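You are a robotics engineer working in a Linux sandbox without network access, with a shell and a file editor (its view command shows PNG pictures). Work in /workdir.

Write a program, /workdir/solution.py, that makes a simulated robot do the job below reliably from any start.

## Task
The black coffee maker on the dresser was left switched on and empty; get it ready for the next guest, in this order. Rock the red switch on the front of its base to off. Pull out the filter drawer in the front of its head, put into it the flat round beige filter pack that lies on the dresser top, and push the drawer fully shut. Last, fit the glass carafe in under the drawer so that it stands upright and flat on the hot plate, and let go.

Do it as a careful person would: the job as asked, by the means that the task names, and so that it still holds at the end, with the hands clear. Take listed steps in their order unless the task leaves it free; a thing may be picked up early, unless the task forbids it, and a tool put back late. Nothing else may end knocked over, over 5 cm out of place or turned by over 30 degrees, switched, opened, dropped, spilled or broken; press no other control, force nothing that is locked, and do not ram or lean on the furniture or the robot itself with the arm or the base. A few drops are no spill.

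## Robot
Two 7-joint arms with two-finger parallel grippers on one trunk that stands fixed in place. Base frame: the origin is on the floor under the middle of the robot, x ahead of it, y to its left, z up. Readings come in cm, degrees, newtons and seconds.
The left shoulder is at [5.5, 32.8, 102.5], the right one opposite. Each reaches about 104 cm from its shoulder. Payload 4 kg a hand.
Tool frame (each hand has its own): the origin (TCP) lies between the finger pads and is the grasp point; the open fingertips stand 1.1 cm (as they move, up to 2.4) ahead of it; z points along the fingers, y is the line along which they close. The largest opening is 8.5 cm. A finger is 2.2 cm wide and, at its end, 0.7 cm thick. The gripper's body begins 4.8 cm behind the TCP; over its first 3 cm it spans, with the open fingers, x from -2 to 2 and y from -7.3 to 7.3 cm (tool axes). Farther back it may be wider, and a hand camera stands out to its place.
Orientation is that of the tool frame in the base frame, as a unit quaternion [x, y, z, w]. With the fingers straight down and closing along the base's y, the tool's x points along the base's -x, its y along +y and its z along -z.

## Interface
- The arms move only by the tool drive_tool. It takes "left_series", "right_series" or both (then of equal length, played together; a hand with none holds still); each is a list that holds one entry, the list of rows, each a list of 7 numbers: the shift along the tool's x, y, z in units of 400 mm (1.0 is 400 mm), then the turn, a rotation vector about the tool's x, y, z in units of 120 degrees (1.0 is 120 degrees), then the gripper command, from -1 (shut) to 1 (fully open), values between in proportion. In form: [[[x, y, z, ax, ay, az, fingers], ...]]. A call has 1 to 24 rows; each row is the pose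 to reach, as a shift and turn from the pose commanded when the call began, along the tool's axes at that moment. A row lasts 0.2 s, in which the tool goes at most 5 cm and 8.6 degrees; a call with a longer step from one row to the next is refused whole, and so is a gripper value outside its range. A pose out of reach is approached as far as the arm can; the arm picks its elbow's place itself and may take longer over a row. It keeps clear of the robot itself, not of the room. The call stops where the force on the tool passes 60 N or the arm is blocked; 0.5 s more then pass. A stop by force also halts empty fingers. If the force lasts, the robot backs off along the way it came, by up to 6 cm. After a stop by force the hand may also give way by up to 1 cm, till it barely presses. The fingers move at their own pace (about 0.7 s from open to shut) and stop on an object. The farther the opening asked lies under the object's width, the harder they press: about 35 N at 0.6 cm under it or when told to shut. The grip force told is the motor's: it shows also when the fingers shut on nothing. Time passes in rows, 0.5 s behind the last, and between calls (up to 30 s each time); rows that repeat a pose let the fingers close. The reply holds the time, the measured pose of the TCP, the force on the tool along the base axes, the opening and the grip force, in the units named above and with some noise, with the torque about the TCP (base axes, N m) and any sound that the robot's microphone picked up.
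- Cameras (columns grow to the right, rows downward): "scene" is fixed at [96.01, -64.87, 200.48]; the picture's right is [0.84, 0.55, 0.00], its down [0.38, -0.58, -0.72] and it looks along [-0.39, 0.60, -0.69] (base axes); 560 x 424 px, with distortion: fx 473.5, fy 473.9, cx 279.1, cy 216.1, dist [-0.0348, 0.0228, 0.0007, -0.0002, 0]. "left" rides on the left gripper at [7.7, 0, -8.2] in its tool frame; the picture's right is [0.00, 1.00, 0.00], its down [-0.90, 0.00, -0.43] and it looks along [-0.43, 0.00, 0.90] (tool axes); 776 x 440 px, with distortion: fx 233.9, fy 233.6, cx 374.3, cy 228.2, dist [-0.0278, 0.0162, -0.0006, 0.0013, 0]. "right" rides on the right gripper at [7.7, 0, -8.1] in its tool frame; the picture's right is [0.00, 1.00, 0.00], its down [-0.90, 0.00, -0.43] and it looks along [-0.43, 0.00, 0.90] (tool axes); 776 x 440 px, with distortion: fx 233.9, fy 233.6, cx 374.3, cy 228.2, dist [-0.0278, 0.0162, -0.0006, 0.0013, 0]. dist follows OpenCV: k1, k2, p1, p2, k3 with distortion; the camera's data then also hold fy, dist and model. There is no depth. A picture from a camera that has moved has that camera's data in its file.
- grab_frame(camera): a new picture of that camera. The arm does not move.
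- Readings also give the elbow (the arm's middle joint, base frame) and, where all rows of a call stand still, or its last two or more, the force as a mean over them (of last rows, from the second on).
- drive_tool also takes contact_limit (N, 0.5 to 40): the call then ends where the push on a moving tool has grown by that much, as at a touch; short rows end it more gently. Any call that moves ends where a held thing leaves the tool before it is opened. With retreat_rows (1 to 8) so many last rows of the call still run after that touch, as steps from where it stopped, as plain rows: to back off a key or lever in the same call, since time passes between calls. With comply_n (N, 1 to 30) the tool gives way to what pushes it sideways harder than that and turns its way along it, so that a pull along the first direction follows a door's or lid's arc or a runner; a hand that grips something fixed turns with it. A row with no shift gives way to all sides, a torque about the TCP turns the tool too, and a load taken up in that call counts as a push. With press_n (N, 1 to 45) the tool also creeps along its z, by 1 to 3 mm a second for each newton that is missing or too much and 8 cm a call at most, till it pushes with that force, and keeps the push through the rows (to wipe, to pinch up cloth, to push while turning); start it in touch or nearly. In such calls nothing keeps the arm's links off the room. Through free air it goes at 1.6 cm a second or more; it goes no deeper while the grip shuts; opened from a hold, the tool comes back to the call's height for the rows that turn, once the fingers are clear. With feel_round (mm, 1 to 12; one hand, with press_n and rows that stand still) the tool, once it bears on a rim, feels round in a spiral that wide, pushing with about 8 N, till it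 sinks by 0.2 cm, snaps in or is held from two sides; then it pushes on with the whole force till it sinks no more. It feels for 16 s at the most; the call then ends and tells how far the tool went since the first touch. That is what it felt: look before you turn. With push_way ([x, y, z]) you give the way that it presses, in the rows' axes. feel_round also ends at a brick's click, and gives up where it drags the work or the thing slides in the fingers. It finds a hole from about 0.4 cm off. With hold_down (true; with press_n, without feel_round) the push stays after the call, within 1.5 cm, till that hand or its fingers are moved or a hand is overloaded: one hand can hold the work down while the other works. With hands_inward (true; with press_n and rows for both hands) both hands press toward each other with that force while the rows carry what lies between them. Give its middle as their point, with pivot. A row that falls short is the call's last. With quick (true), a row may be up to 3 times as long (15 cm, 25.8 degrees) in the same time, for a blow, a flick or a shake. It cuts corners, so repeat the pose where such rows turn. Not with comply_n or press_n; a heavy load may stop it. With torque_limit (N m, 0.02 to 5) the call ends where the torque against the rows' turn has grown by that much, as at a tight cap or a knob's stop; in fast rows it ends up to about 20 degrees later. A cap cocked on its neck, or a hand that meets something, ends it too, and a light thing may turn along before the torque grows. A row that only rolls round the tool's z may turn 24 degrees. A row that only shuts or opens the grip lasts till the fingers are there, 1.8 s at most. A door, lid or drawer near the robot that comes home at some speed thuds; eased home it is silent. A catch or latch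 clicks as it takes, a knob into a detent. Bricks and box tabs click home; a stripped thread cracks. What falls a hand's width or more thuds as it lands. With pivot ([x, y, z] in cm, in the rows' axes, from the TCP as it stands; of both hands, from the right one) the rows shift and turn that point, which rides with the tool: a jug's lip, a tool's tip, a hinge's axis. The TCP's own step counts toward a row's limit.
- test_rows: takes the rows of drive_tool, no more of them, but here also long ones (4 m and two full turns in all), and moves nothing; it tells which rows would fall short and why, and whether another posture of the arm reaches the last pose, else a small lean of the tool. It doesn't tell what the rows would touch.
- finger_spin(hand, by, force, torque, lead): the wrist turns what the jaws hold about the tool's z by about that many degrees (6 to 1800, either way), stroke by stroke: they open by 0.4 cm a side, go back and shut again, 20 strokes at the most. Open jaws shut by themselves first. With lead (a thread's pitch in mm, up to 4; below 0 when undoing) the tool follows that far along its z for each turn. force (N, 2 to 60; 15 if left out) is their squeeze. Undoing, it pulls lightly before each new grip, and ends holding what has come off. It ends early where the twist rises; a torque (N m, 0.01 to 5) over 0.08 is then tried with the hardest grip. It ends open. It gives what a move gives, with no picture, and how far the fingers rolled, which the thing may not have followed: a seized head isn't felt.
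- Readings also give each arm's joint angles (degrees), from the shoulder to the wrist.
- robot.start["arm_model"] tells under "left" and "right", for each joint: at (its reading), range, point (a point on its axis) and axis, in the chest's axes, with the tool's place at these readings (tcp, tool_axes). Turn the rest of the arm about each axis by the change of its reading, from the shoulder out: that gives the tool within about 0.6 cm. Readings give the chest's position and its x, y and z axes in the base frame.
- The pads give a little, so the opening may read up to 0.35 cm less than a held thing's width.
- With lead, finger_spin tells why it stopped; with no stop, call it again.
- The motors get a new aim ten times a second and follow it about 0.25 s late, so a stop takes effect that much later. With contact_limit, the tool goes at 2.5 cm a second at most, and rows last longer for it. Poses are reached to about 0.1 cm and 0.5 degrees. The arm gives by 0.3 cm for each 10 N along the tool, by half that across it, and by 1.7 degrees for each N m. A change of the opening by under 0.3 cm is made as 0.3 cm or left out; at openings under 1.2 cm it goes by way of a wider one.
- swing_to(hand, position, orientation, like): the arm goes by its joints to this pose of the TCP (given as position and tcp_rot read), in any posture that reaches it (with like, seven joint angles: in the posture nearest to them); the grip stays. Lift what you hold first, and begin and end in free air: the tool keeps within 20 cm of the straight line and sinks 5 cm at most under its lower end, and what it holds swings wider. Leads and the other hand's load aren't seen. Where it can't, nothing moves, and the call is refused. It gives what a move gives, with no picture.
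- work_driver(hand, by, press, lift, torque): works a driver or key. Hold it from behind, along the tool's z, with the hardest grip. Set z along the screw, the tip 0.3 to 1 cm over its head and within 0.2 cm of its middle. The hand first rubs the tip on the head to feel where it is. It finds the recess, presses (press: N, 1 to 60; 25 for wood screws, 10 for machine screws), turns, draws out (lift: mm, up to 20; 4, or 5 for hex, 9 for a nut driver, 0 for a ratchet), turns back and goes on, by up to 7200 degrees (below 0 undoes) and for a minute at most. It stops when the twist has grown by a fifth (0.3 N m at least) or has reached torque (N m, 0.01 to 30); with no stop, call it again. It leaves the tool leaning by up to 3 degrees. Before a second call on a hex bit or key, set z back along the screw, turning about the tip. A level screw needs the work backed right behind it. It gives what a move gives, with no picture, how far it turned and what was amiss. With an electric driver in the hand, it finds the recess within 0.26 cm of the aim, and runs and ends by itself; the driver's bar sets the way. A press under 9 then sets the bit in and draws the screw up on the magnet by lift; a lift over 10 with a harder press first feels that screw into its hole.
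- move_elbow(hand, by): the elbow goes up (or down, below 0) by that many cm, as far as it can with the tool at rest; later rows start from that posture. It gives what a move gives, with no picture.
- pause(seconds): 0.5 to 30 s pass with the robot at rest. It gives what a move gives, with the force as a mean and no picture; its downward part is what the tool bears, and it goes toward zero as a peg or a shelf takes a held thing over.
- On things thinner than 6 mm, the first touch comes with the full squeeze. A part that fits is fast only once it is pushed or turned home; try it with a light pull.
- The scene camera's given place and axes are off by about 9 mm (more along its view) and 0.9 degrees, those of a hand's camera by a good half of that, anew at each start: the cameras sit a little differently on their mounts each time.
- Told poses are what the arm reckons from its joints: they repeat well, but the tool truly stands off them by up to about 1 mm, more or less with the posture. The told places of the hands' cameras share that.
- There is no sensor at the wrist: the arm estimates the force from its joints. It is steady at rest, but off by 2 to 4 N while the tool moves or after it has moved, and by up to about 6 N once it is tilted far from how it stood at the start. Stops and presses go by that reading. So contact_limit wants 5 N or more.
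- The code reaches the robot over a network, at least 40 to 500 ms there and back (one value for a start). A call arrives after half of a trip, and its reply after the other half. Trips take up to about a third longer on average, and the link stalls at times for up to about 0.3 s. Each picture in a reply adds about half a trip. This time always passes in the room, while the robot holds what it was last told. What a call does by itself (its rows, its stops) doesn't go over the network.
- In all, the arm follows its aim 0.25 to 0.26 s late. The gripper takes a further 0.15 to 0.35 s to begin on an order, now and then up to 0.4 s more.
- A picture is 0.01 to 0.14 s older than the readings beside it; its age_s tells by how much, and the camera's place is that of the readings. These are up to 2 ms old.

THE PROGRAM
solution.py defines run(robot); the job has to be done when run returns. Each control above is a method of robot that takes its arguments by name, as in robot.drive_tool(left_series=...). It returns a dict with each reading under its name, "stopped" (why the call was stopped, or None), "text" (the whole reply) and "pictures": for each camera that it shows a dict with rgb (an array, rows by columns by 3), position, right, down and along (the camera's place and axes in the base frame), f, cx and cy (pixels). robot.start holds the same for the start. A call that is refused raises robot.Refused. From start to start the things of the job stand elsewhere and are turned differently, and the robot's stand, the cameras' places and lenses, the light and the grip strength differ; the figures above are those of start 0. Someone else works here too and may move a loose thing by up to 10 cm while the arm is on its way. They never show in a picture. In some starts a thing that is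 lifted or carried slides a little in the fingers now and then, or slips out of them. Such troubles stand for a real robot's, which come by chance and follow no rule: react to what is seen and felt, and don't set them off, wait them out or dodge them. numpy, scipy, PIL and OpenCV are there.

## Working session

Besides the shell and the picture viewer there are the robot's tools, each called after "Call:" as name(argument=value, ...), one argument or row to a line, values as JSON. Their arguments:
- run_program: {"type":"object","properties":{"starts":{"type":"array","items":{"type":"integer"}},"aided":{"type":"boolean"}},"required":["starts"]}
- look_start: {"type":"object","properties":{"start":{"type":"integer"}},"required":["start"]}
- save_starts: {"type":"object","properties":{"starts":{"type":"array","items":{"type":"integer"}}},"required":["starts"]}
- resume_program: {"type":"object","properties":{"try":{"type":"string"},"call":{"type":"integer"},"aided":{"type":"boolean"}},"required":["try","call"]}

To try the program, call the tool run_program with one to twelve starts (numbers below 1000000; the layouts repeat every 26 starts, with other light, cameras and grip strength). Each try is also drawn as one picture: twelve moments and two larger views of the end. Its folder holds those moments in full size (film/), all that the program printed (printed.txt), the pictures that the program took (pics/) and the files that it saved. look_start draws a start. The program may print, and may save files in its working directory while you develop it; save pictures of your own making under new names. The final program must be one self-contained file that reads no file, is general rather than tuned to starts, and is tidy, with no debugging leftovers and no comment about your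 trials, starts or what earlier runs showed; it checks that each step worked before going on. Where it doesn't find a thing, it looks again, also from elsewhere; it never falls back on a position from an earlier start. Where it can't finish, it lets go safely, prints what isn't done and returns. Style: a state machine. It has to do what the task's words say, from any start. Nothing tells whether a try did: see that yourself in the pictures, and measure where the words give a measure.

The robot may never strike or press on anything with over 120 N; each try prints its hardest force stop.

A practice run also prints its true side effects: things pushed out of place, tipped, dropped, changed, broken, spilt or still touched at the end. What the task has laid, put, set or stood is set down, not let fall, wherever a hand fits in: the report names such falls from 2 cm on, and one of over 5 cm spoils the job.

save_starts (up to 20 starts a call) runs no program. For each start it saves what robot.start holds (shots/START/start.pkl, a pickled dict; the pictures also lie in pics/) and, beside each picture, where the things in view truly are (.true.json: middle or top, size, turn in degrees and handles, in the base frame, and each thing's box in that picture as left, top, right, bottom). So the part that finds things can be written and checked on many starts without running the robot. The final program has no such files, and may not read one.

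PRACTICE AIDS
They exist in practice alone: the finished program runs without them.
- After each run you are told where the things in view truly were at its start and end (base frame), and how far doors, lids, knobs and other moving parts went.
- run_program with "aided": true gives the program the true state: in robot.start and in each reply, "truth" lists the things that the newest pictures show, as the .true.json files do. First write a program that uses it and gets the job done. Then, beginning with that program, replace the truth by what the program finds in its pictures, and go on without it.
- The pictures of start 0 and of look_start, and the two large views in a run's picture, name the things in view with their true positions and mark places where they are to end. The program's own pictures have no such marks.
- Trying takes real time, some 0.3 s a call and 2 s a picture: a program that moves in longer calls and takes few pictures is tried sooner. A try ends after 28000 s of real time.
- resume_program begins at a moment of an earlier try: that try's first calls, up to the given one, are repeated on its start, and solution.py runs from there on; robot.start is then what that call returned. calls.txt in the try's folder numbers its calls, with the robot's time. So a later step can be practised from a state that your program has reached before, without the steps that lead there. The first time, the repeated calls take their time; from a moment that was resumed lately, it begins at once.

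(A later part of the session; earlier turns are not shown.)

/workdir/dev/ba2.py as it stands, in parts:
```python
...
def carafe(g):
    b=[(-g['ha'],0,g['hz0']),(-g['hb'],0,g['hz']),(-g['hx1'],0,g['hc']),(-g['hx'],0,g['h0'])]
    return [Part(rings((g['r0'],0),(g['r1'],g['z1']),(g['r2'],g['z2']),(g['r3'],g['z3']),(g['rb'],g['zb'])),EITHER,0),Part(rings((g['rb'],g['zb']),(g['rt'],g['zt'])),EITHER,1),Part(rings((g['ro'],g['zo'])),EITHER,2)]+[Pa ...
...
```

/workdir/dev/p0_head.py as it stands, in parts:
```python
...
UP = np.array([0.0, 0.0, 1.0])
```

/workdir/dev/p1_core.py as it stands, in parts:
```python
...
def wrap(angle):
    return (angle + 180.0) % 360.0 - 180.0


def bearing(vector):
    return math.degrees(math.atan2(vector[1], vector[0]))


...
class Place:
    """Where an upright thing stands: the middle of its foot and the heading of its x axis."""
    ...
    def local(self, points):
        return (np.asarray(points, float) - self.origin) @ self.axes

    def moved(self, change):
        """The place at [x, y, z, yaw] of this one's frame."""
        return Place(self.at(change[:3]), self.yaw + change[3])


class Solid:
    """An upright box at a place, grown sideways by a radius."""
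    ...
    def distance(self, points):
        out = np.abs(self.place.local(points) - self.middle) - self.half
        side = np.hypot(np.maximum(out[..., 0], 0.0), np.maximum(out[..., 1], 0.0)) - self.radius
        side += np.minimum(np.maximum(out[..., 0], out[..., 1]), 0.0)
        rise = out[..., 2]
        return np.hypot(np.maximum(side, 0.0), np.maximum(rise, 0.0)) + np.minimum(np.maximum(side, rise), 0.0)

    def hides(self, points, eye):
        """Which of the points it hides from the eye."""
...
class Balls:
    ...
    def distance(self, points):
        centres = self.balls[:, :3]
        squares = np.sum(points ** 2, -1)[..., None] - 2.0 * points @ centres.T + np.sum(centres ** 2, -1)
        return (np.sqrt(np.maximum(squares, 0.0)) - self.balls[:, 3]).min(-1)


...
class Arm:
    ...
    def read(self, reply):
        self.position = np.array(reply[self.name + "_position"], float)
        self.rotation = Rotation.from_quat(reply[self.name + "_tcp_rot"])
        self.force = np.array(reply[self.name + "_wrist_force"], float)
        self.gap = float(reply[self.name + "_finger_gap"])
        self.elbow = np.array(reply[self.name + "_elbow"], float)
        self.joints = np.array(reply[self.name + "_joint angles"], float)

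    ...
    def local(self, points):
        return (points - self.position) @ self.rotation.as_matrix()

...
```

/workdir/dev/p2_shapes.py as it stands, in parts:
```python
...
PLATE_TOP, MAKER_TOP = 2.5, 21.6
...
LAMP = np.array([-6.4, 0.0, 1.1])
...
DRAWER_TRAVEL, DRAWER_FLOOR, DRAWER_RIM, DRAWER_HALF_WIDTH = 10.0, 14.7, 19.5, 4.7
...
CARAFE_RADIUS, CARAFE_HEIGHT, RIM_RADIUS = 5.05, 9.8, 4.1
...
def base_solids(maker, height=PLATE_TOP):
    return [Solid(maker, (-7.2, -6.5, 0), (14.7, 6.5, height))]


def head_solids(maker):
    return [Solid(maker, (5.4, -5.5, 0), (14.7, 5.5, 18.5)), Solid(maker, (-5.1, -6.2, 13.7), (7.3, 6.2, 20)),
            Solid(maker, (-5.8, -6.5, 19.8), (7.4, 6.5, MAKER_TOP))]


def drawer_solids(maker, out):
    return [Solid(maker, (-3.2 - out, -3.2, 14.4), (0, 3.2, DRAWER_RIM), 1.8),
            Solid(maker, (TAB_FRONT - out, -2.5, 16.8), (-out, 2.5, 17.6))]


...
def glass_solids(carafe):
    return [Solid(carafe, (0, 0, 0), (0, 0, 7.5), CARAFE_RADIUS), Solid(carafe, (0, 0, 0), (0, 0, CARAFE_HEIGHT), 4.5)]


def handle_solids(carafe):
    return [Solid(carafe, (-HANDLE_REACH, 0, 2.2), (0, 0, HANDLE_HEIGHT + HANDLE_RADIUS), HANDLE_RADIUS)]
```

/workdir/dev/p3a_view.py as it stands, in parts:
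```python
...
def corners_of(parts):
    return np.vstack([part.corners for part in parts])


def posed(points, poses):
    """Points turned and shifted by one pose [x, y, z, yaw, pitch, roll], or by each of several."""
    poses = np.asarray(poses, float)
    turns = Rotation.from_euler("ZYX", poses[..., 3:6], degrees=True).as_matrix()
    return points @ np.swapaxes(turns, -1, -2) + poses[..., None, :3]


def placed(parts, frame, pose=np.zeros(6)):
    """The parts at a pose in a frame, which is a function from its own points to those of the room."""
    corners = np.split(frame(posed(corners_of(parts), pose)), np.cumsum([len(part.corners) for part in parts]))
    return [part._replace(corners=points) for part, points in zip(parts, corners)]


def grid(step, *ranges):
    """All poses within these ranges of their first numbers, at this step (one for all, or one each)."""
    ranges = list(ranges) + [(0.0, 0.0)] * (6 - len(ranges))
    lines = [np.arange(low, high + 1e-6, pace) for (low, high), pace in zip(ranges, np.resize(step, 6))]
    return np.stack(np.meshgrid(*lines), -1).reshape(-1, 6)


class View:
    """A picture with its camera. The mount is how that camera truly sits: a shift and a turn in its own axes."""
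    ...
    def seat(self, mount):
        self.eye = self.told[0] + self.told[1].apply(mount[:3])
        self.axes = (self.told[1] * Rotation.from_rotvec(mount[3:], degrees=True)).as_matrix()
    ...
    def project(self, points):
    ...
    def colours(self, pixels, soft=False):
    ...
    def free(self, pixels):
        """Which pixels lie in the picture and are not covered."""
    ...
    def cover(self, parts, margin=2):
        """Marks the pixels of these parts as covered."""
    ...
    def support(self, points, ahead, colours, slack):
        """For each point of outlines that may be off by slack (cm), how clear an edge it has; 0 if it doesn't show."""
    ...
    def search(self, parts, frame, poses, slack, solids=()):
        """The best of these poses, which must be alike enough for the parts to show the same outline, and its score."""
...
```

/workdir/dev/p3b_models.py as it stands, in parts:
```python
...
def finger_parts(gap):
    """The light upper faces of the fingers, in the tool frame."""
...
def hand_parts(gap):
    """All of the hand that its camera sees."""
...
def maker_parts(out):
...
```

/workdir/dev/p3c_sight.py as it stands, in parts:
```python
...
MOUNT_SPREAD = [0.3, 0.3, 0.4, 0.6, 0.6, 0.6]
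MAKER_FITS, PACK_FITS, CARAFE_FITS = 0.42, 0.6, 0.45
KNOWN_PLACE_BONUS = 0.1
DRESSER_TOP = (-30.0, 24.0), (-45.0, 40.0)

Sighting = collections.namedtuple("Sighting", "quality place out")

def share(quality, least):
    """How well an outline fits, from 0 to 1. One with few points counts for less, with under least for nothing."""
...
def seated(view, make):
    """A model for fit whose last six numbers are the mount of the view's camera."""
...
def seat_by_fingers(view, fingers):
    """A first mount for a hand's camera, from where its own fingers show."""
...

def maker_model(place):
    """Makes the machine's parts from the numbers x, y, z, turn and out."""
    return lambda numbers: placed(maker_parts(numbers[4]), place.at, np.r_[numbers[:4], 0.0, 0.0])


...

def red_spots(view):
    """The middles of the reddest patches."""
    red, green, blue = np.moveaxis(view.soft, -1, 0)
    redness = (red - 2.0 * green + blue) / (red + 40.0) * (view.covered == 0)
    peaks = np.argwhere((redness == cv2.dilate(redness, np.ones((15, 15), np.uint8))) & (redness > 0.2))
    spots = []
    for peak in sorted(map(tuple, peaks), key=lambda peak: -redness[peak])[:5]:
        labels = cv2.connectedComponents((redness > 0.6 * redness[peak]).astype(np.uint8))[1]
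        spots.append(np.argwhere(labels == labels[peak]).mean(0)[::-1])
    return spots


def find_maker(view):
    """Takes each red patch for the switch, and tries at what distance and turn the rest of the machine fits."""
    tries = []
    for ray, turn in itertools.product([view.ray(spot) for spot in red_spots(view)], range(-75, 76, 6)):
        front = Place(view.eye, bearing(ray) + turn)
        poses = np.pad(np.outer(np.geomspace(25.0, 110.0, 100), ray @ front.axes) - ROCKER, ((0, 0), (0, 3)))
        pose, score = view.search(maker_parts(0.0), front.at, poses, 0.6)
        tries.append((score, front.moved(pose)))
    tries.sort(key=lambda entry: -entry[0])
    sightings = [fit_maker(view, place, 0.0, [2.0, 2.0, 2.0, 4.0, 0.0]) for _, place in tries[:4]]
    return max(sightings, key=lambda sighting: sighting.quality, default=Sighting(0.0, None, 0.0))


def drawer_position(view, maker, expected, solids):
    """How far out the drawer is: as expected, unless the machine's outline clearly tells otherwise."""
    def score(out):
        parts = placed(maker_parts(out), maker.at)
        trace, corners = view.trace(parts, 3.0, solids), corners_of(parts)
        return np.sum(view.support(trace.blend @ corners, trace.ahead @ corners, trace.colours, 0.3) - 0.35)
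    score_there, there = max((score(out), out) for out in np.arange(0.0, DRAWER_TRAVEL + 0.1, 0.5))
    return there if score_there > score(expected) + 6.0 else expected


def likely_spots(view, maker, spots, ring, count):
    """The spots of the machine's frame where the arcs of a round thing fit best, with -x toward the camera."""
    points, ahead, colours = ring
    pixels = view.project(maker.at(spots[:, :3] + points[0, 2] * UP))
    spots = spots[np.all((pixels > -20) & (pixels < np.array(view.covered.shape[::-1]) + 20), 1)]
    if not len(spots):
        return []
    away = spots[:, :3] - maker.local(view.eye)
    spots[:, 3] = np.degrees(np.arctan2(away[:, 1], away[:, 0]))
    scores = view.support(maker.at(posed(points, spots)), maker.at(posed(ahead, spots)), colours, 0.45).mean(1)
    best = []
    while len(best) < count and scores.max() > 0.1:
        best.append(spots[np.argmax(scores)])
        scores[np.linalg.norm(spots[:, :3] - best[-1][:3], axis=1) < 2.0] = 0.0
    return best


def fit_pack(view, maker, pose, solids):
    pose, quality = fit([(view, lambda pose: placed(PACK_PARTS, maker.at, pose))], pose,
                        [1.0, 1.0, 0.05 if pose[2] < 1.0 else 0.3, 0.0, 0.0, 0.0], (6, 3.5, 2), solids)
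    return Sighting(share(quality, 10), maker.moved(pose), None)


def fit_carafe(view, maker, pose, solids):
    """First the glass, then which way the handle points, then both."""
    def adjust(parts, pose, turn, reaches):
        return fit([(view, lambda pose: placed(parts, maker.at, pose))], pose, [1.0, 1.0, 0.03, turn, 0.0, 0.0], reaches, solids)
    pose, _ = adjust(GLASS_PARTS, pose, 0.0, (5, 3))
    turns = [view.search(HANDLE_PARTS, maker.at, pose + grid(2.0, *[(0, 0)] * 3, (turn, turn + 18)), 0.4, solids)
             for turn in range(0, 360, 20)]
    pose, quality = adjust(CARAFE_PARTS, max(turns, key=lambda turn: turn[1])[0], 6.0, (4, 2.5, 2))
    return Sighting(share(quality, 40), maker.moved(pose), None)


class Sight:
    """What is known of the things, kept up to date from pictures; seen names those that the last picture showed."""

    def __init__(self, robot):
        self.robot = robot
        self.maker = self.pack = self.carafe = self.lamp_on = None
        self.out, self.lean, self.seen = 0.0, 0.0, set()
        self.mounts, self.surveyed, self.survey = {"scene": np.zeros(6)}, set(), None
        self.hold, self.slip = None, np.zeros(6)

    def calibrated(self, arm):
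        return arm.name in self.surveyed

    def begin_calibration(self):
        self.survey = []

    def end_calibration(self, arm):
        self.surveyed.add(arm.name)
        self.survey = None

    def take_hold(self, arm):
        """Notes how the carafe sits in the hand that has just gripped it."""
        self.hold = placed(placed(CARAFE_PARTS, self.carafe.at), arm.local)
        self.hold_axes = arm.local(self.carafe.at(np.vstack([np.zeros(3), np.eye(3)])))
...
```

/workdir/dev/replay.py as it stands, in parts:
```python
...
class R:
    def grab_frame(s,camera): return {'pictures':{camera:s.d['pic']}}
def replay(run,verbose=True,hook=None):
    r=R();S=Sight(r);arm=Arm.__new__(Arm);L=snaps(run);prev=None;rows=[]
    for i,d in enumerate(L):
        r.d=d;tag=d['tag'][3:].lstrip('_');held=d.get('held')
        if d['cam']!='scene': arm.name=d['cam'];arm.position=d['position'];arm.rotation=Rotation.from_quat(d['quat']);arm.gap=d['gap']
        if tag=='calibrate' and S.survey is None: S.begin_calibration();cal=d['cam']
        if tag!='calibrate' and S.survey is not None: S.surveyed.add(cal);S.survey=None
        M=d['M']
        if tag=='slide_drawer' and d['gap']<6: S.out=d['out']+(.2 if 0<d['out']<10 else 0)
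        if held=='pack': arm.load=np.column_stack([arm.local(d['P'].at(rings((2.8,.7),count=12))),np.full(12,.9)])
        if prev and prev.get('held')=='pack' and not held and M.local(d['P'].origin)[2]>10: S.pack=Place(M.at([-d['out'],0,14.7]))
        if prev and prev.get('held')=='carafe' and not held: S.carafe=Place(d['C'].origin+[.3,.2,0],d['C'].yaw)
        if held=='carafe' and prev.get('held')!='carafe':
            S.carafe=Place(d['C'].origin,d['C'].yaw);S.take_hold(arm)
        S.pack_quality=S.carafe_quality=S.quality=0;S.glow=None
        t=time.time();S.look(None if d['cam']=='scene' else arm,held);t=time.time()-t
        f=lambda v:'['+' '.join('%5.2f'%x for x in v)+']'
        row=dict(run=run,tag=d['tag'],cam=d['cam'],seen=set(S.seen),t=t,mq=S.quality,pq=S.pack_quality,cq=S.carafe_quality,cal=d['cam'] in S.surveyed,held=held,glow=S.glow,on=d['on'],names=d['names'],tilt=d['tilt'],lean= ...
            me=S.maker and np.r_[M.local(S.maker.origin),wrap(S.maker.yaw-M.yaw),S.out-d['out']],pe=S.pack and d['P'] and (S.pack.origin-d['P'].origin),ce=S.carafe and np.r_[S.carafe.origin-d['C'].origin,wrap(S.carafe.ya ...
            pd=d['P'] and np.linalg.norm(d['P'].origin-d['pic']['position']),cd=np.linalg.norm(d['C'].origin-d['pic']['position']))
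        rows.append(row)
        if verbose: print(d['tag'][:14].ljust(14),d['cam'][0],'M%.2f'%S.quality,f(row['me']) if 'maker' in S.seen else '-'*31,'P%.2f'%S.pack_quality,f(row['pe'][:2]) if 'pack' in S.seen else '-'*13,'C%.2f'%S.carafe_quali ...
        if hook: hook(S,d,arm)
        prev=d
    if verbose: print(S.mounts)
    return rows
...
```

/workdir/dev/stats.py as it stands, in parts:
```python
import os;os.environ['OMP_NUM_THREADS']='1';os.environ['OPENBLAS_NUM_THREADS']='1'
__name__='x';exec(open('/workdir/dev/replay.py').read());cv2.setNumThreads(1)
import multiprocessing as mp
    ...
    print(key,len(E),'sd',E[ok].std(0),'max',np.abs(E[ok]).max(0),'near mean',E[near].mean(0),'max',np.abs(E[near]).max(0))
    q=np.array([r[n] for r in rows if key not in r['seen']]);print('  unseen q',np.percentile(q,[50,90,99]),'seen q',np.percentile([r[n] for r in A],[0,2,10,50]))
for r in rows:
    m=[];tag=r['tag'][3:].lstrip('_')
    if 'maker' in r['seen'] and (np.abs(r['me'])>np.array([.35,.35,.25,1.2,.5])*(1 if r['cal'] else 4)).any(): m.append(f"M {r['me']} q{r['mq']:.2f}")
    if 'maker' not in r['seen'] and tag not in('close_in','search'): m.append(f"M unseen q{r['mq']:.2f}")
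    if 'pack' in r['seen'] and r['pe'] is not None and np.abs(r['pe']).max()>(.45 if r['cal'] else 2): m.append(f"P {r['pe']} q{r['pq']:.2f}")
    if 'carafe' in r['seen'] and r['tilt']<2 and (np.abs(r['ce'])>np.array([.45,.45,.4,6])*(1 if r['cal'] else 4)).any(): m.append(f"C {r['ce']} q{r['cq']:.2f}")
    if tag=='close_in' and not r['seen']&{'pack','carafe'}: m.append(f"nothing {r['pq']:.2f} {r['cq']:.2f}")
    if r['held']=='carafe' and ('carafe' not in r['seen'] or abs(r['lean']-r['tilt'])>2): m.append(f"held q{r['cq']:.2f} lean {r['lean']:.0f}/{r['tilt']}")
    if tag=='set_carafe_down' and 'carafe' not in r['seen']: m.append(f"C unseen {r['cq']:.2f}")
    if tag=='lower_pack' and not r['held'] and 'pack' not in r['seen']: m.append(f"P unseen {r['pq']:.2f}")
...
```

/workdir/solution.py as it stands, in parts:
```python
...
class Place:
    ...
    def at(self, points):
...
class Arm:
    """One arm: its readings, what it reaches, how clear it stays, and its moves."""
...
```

View /workdir/pics/v.png

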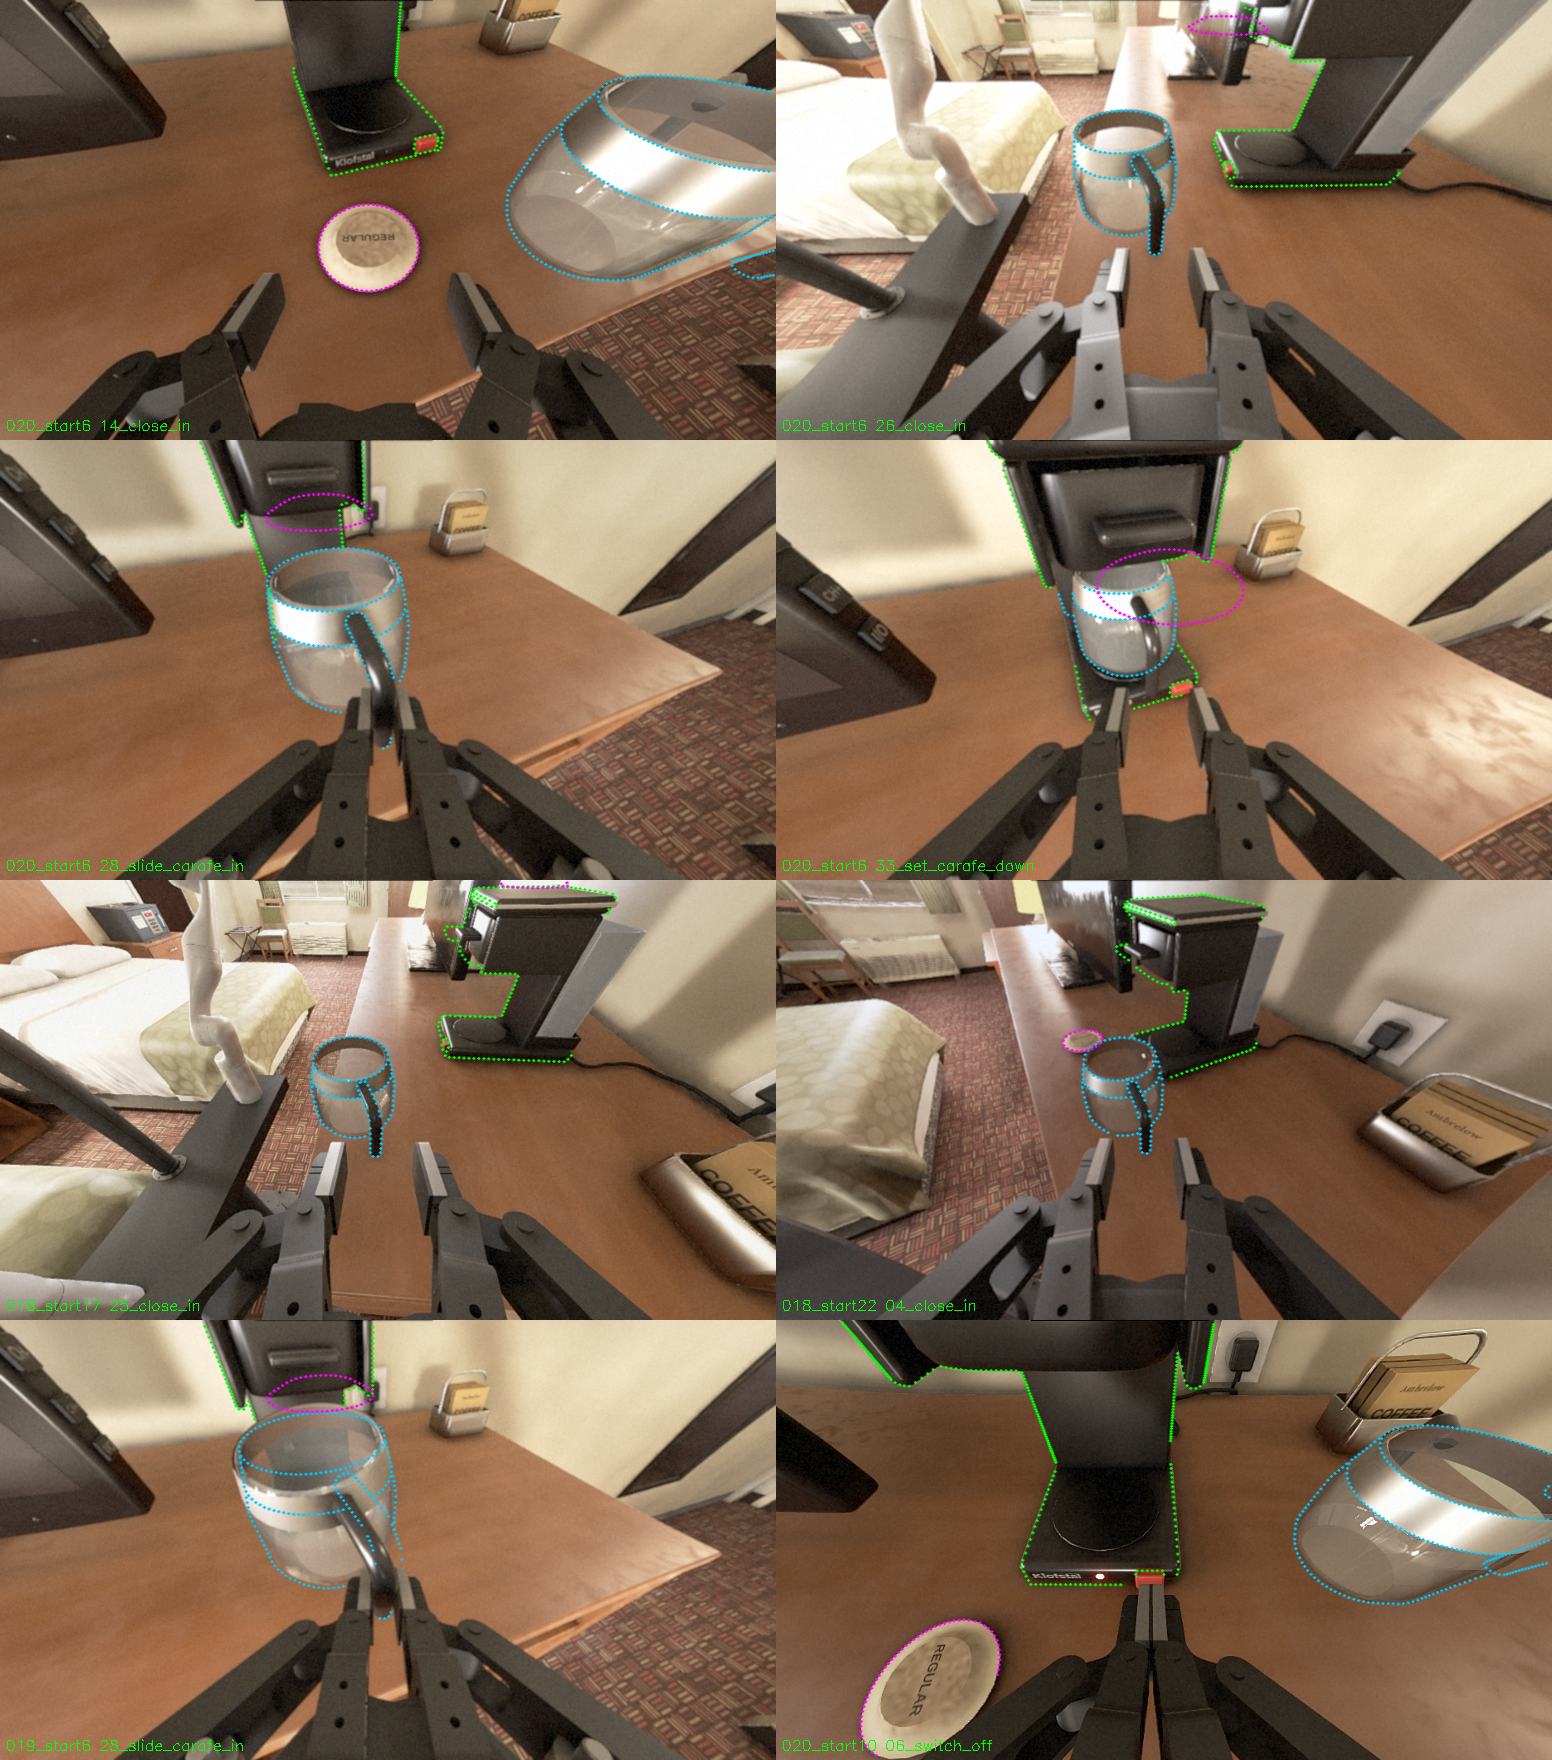

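```bash
cd /workdir; python - <<'E'
s=open('dev/p3c_sight.py').read()
a=s.index("def drawer_position(");b=s.index("def likely_spots(")
s=s[:a]+'''def drawer_position(view, maker, expected, solids):
    """How far out the drawer is: as expected, unless the machine's outline clearly tells otherwise."""
    def score(out, slack):
        parts = placed(maker_parts(out), maker.at)
        trace, corners = view.trace(parts, 3.0, solids), corners_of(parts)
        return np.sum(view.support(trace.blend @ corners, trace.ahead @ corners, trace.colours, slack) - 0.35)
    rough = max(np.arange(0.0, DRAWER_TRAVEL + 0.1, 0.5), key=lambda out: score(out, 0.3))
    best, out = max((score(out, 0.12), out) for out in np.clip(rough + np.arange(-0.5, 0.55, 0.1), 0.0, DRAWER_TRAVEL))
    return float(out) if best > score(expected, 0.12) + 5.0 else expected


'''+s[b:]
s=s.replace('''Sighting = collections.namedtuple("Sighting", "quality place out")''','''Sighting = collections.namedtuple("Sighting", "quality place")
NOTHING = Sighting(0.0, None)''')
s=s.replace("MAKER_FITS, PACK_FITS, CARAFE_FITS = 0.42, 0.6, 0.45","MAKER_FITS, PACK_FITS, GLASS_FITS, HANDLE_FITS = 0.45, 0.68, 0.5, 0.4")
a=s.index("def maker_model(");b=s.index("def red_spots(")
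s=s[:a]+'''def clearest(sightings):
    return max(sightings, key=lambda sighting: sighting.quality, default=NOTHING)


def fit_maker(view, place, out, spread, solids=()):
    model = view, lambda pose: placed(maker_parts(out), place.at, pose)
    pose, quality = fit([model], np.zeros(6), [*spread, 0.0, 0.0], (6, 4, 2.5, 2), solids)
    return Sighting(share(quality, 60), place.moved(pose))


'''+s[b:]
s=s.replace('''    sightings = [fit_maker(view, place, 0.0, [2.0, 2.0, 2.0, 4.0, 0.0]) for _, place in tries[:4]]
    return max(sightings, key=lambda sighting: sighting.quality, default=Sighting(0.0, None, 0.0))''','''    return clearest(fit_maker(view, place, 0.0, [2.0, 2.0, 2.0, 4.0]) for _, place in tries[:4])''')
a=s.index("def fit_pack(")
s=s[:a]+'''def fit_pack(view, maker, pose, solids):
    model = view, lambda pose: placed(PACK_PARTS, maker.at, pose)
    pose, quality = fit([model], pose, [1.0, 1.0, 0.03 if pose[2] < 1.0 else 0.3, 0.0, 0.0, 0.0], (6, 3.5, 2), solids)
    return Sighting(share(quality, 10), maker.moved(pose))


def fit_glass(view, maker, pose, solids):
    model = view, lambda pose: placed(GLASS_PARTS, maker.at, pose)
    pose, quality = fit([model], pose, [1.0, 1.0, 0.03, 0.0, 0.0, 0.0], (6, 3.5, 2), solids)
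    return Sighting(share(quality, 36), maker.moved(pose))


def fit_handle(view, glass, solids):
    """Turns a carafe whose glass is found till its handle fits; the quality is that of the handle alone."""
    def handle_quality(pose):
        return share(fit([(view, lambda _: placed(HANDLE_PARTS, glass.at, pose))], [0.0], [1.0], (2,), solids)[1], 10)
    turns = [view.search(HANDLE_PARTS, glass.at, grid(2.0, (0, 0), (0, 0), (0, 0), (turn - 10, turn + 10)), 0.4, solids)
             for turn in range(0, 360, 20)]
    starts = [np.zeros(6)] + [pose for pose, _ in sorted(turns, key=lambda turn: -turn[1])[:2]]
    poses = [fit([(view, lambda pose: placed(CARAFE_PARTS, glass.at, pose))], start, [0.4, 0.4, 0.0, 5.0, 0.0, 0.0],
                 (4, 2.5, 2), solids)[0] for start in starts]
    return clearest(Sighting(handle_quality(pose) + KNOWN_PLACE_BONUS * (abs(wrap(pose[3])) < 15.0), glass.moved(pose))
                    for pose in poses)


class Sight:
    """What is known of the things, kept up to date from pictures; seen names what the last picture showed."""

    def __init__(self, robot):
        self.robot = robot
        self.maker = self.pack = self.carafe = self.lamp_on = None
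        self.out, self.seen = 0.0, set()
        self.mounts, self.calibrated, self.survey = {"scene": np.zeros(6)}, set(), None
        self.hang = None        # the held carafe's origin and the ends of its three axes, in the tool frame

    def take_hold(self, arm):
        self.hang = arm.local(self.carafe.at(np.vstack([np.zeros(3), np.eye(3)])))

    def look(self, arm=None, held=None):
        """Takes a picture with an arm's camera, or else with the scene camera."""
        camera = arm.name if arm else "scene"
        picture = self.robot.grab_frame(camera=camera)["pictures"][camera]
        self.seen, self.lamp_on = set(), None
        if camera not in self.mounts:
            self.mounts[camera] = seat_by_fingers(View(picture, np.zeros(6)), placed(finger_parts(arm.gap), arm.at))
        view = View(picture, self.mounts[camera])
        if arm:
            view.cover(placed(hand_parts(arm.gap), arm.at))
            if held == "carafe":
                self.follow_held_carafe(view, arm)
            self.follow_maker(view, camera in self.calibrated, held)
        if self.survey is not None and "maker" in self.seen:
            self.survey.append((view, View(picture, self.mounts[camera]), placed(finger_parts(arm.gap), arm.at)))
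            self.fit_mount(camera)
        if self.maker and not held:
            self.find_carafe(view)
            self.find_pack(view)
            self.read_lamp(view)

    def carafe_solids(self):
        return glass_solids(self.carafe) + handle_solids(self.carafe) if self.carafe else []

    def maker_solids(self):
        return head_solids(self.maker) + drawer_solids(self.maker, self.out)

    def follow_maker(self, view, calibrated, held):
        """Only a free view from its front corrects the machine's place; any view may show that it was moved."""
        if self.maker is None:
            best, clear_view = find_maker(view), True
        else:
            solids, spread = self.carafe_solids(), [0.4, 0.4, 0.0, 1.0] if calibrated else [1.0, 1.0, 1.0, 2.0]
            eye = self.maker.local(view.eye)
            clear_view = not held and abs(eye[1]) < -1.3 * eye[0] and (eye[2] > MAKER_TOP or abs(eye[1]) < 12.0)
            best = fit_maker(view, self.maker, self.out, spread, solids)
            for poses in (grid(0.4, (-3.6, 3.6), (-2.0, 2.0), (0.0, 0.0) if calibrated else (-1.6, 1.6)),
                          grid([0.6, 0.6, 1.0, 7.0], (-12, 12), (-12, 12), (0, 0), (-14, 14))):
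                if 0.0 < best.quality < MAKER_FITS + 0.1 * clear_view:
                    place = self.maker.moved(view.search(maker_parts(self.out), self.maker.at, poses, 0.4, solids)[0])
                    other = fit_maker(view, place, self.out, spread, solids)
                    if other.quality > max(best.quality, MAKER_FITS) + (0.08 if clear_view else 0.2):
                        best, clear_view = other, True
            if calibrated and clear_view and best.quality > MAKER_FITS - 0.15:
                out = drawer_position(view, best.place, self.out, solids)
                if out != self.out:
                    self.out, best = out, fit_maker(view, best.place, out, spread, solids)
        self.quality = best.quality
        if clear_view and best.quality > MAKER_FITS:
            self.maker = best.place
            self.seen.add("maker")

    def fit_mount(self, camera):
        """Fits a camera's mount and the machine's place together, to the machine and the fingers in all its views."""
        models = []
        for view, bare_view, fingers in self.survey:
            models += [seated(view, lambda numbers: placed(maker_parts(self.out), self.maker.at, numbers[:6])),
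                       seated(bare_view, lambda _, fingers=fingers: fingers)]
        numbers, _ = fit(models, np.r_[np.zeros(6), self.mounts[camera]], [1.0, 1.0, 1.0, 2.0, 0.0, 0.0] + MOUNT_SPREAD,
                         (8, 5, 3, 2, 2), self.carafe_solids())
        self.maker, self.mounts[camera] = self.maker.moved(numbers), numbers[6:]
        view.seat(numbers[6:])
        for thing in filter(None, (self.pack, self.carafe)):
            thing.origin[2] += numbers[2]

    def locate(self, view, known, tops, ring, fit_thing, enough, solids):
        """Looks for a round thing where it was, and then on all the tops that it could rest on."""
        maker, sightings = self.maker, []
        if known:
            x, y, z = maker.local(known.origin)
            z = min(tops, key=lambda height: abs(height - z))
            near = likely_spots(view, maker, grid(0.3, (x - 1.2, x + 1.2), (y - 1.2, y + 1.2), (z, z)), ring, 1)
            for pose in [np.array([x, y, z, 0.0, 0.0, 0.0])] + near:
                quality, place = fit_thing(view, maker, pose, solids)
                sightings.append(Sighting(quality + KNOWN_PLACE_BONUS, place))
        if clearest(sightings).quality < enough + 0.15:
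            spots = np.vstack([grid(0.5, *ranges, (height, height)) for height, ranges in tops.items()])
            spots = spots[base_solids(maker, 1.5)[0].distance(maker.at(spots[:, :3] + UP)) > 1.5]
            sightings += [fit_thing(view, maker, pose, solids) for pose in likely_spots(view, maker, spots, ring, 4)]
        best = clearest(sightings)
        setattr(self, "pack_quality" if ring is PACK_ARCS else "carafe_quality", best.quality)
        return best.place if best.quality > enough else None

    def find_carafe(self, view):
        tops, solids = {0.0: DRESSER_TOP, PLATE_TOP: ((-6.5, 1.0), (-4.0, 4.0))}, self.maker_solids()
        glass = self.locate(view, self.carafe, tops, CARAFE_ARCS, fit_glass, GLASS_FITS, solids)
        self.handle_quality = 0
        if glass:
            self.seen.add("glass")
            glass = Place(glass.origin, self.carafe.yaw if self.carafe else bearing(view.eye - glass.origin))
            band = Solid(glass, (0, 0, 7.7), (0, 0, CARAFE_HEIGHT), 3.6)
            handle = fit_handle(view, glass, solids + [band])
            self.handle_quality = handle.quality
            if handle.quality > HANDLE_FITS:
                self.carafe = handle.place
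                self.seen.add("carafe")
            elif self.carafe:
                self.carafe = glass

    def find_pack(self, view):
        tops = {0.0: DRESSER_TOP, PLATE_TOP: ((-6, 2), (-6, 6)), MAKER_TOP: ((-6, 7), (-6, 6)),
                DRAWER_FLOOR: ((-self.out - 1.5, -self.out + 1.5), (-1.5, 1.5))}
        drawer = self.maker.moved([-self.out, 0.0, 0.0, 0.0])
        walls = [Solid(drawer.moved([0, 0, 0, turn]), (4.8, -4.8, DRAWER_FLOOR), (5.0, 4.8, DRAWER_RIM)) for turn in (90, 180, 270)]
        solids = head_solids(self.maker) + walls + [Solid(drawer, (-5, -5, 14.4), (5, 5, DRAWER_FLOOR))]
        pack = self.locate(view, self.pack, tops, PACK_ARCS, fit_pack, PACK_FITS, solids + self.carafe_solids())
        if pack:
            self.pack = pack
            self.seen.add("pack")

    def read_lamp(self, view):
        spots = self.maker.at(LAMP + grid(0.15, (0, 0), (-0.15, 0.15), (-0.15, 0.15))[:, :3])
        pixels = view.project(spots)
        hidden = any(solid.hides(spots, view.eye).any() for solid in self.maker_solids() + self.carafe_solids())
        if "maker" in self.seen and view.free(pixels).all() and not hidden:
            self.glow = view.colours(pixels)[:, 0].max()
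            self.lamp_on = bool(view.colours(pixels)[:, 0].max() > 140.0)

    def follow_held_carafe(self, view, arm):
        """Finds how the carafe hangs now: it may slide along the pads, and turn between them."""
        parts, solids = placed(CARAFE_PARTS, lambda points: self.hang[0] + points @ (self.hang[1:] - self.hang[0])), self.maker_solids()
        slides = grid([0.4, 1.0, 0.4, 1.0, 2.5], (-2.8, 2.8), (0, 0), (-2.0, 2.0), (0, 0), (-20, 20))
        results = [fit([(view, lambda slip: placed(parts, arm.at, slip))], start, [0.6, 0.15, 0.6, 3.0, 5.0, 3.0],
                       (6, 4, 2.5, 2), solids) for start in (np.zeros(6), view.search(parts, arm.at, slides, 0.3, solids)[0])]
        slip, quality = max(results, key=lambda result: share(result[1], 40))
        self.carafe_quality = share(quality, 40)
        if share(quality, 40) > GLASS_FITS - KNOWN_PLACE_BONUS:
            self.hang = posed(self.hang, slip)
            self.seen.add("carafe")
        origin, ahead = arm.at(self.hang[:2])
        self.carafe = Place(origin, bearing(ahead - origin))
'''
open('dev/p3c_sight.py','w').write(s)

s=open('dev/replay.py').read()
s=s.replace("S.begin_calibration();","S.survey=[];").replace("S.surveyed","S.calibrated")
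s=s.replace("            S.carafe=Place(d['C'].origin,d['C'].yaw);S.take_hold(arm)\n","""            a2=Arm.__new__(Arm);a2.rotation=Rotation.from_quat(prev['quat']);a2.position=prev['position']+a2.rotation.apply([0,0,3.4]);S.take_hold(a2)
""")
s=s.replace("S.pack_quality=S.carafe_quality=S.quality=0","S.pack_quality=S.carafe_quality=S.quality=S.handle_quality=0")
s=s.replace("        f=lambda v:","""        S.lean=0;ce=S.carafe and np.r_[S.carafe.origin-d['C'].origin,wrap(S.carafe.yaw-d['C'].yaw)]
        if held=='carafe':
            H=arm.at(S.hang);S.lean=math.degrees(math.acos(min(1,H[3,2]-H[0,2])));ce[:3]=H[0]+np.array([-2.08,0,4.9])@(H[1:]-H[0])-d['K']['coffee carafe']['centre']
        f=lambda v:""").replace("ce=S.carafe and np.r_[S.carafe.origin-d['C'].origin,wrap(S.carafe.yaw-d['C'].yaw)],\n","ce=ce,hq=S.handle_quality,\n")
open('dev/replay.py','w').write(s)
s=open('dev/stats.py').read()
s=s.replace("if 'maker' in r['seen'] and (np.abs","if r['me'] is not None and (np.abs").replace("not in('close_in','search')","not in('close_in','search','lower_pack','slide_carafe_in','set_carafe_down','set_carafe_aside')")
s=s.replace("and r['tilt']<2 and (np.abs(r['ce'])","and (r['tilt']<2 or r['held']) and (np.abs(r['ce'])").replace("""C {r['ce']} q{r['cq']:.2f}""","""C {r['ce']} q{r['cq']:.2f} h{r['hq']:.2f}""")
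s=s.replace("if tag=='set_carafe_down' and 'carafe' not in","if tag=='set_carafe_down' and 'glass' not in").replace("""nothing {r['pq']:.2f} {r['cq']:.2f}""","""nothing {r['pq']:.2f} {r['cq']:.2f} {r['hq']:.2f}""")
s=s.replace("q=np.array([r[n] for r in rows if key not in r['seen']])","q=np.array([r[n] for r in rows if key not in r['seen'] and (key=='pack' or 'glass' not in r['seen'])])")
s+="print('handle',np.percentile([r['hq'] for r in rows if r['tag'].endswith('close_in') and r['cd']<32 and r['hq'] and abs(r['ce'][3])<3],[0,5,25,50]))\n"
open('dev/stats.py','w').write(s)
E
python dev/stats.py
```

```text
020_start6 Traceback (most recent call last):
  File "/workdir/dev/stats.py", line 6, in job
    try: return replay(run,False)
                ~~~~~~^^^^^^^^^^^
  File "<string>", line 17, in replay
  File "p3c_sight", line 133, in take_hold
AttributeError: 'NoneType' object has no attribute 'at'

019_start6 Traceback (most recent call last):
  File "/workdir/dev/stats.py", line 6, in job
    try: return replay(run,False)
                ~~~~~~^^^^^^^^^^^
  File "<string>", line 17, in replay
  File "p3c_sight", line 133, in take_hold
AttributeError: 'NoneType' object has no attribute 'at'

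maker 188 mean [-0.    0.04 -0.   -0.   -0.03] sd [0.07 0.08 0.08 0.27 0.23] max [0.28 0.24 0.2  0.69 1.3 ]
pack 74 sd [0.04 0.06 0.08] max [0.12 0.14 0.23] near mean [-0.    0.02 -0.01] max [0.07 0.14 0.23]
  unseen q [0.23 0.43 0.52] seen q [0.73 0.86 0.93 1.01]
carafe 134 sd [0.1  0.11 0.08 0.67] max [0.29 0.41 0.15 2.31] near mean [0.06 0.03 0.08 0.75] max [0.06 0.03 0.08 0.75]
  unseen q [0.22 0.43 0.48] seen q [0.5  0.52 0.58 0.73]
020_start3 33_set_carafe_do r C unseen 0.48
020_start7 09_slide_drawer l M [-0.07 -0.01  0.14  0.09 -0.91] q0.82
020_start7 20_slide_drawer l M [-0.14 -0.01  0.14  0.02 -0.95] q0.83
020_start9 01_find_maker r M unseen q0.56
020_start9 09_slide_drawer l M [ 0.   -0.01  0.04  0.04 -0.55] q0.77
020_start9 20_slide_drawer l M [-0.09 -0.03  0.04  0.18 -0.78] q0.76
020_start10 20_slide_drawer l M [-0.01  0.11 -0.1   0.57 -0.55] q0.76
020_start24 34_set_carafe_do l C unseen 0.41
018_start17 09_slide_drawer l M [-0.09 -0.04  0.03  0.12 -0.81] q0.85
018_start17 20_slide_drawer l M [ 0.01 -0.08  0.03  0.02 -0.92] q0.85
018_start22 00_find_maker l M unseen q0.21
018_start22 01_find_maker r M unseen q0.28
018_start22 07_set_carafe_do r C unseen 0.42
018_start22 22_slide_drawer r M [-0.    0.03  0.07 -0.04 -0.83] q0.77
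016_start5 09_slide_drawer l M [ 0.09  0.   -0.11 -0.29 -1.3 ] q0.83
016_start19 09_slide_drawer l M [ 0.08  0.07 -0.02 -0.23 -0.9 ] q0.78
016_start19 25_slide_drawer l M [ 0.05  0.09 -0.02 -0.01 -0.63] q0.82
glow on [169.54 191.2  227.61] off [37.5  51.69 56.46] time [0.38 0.83 1.84]
handle [0.1  0.37 0.82 0.88]
```

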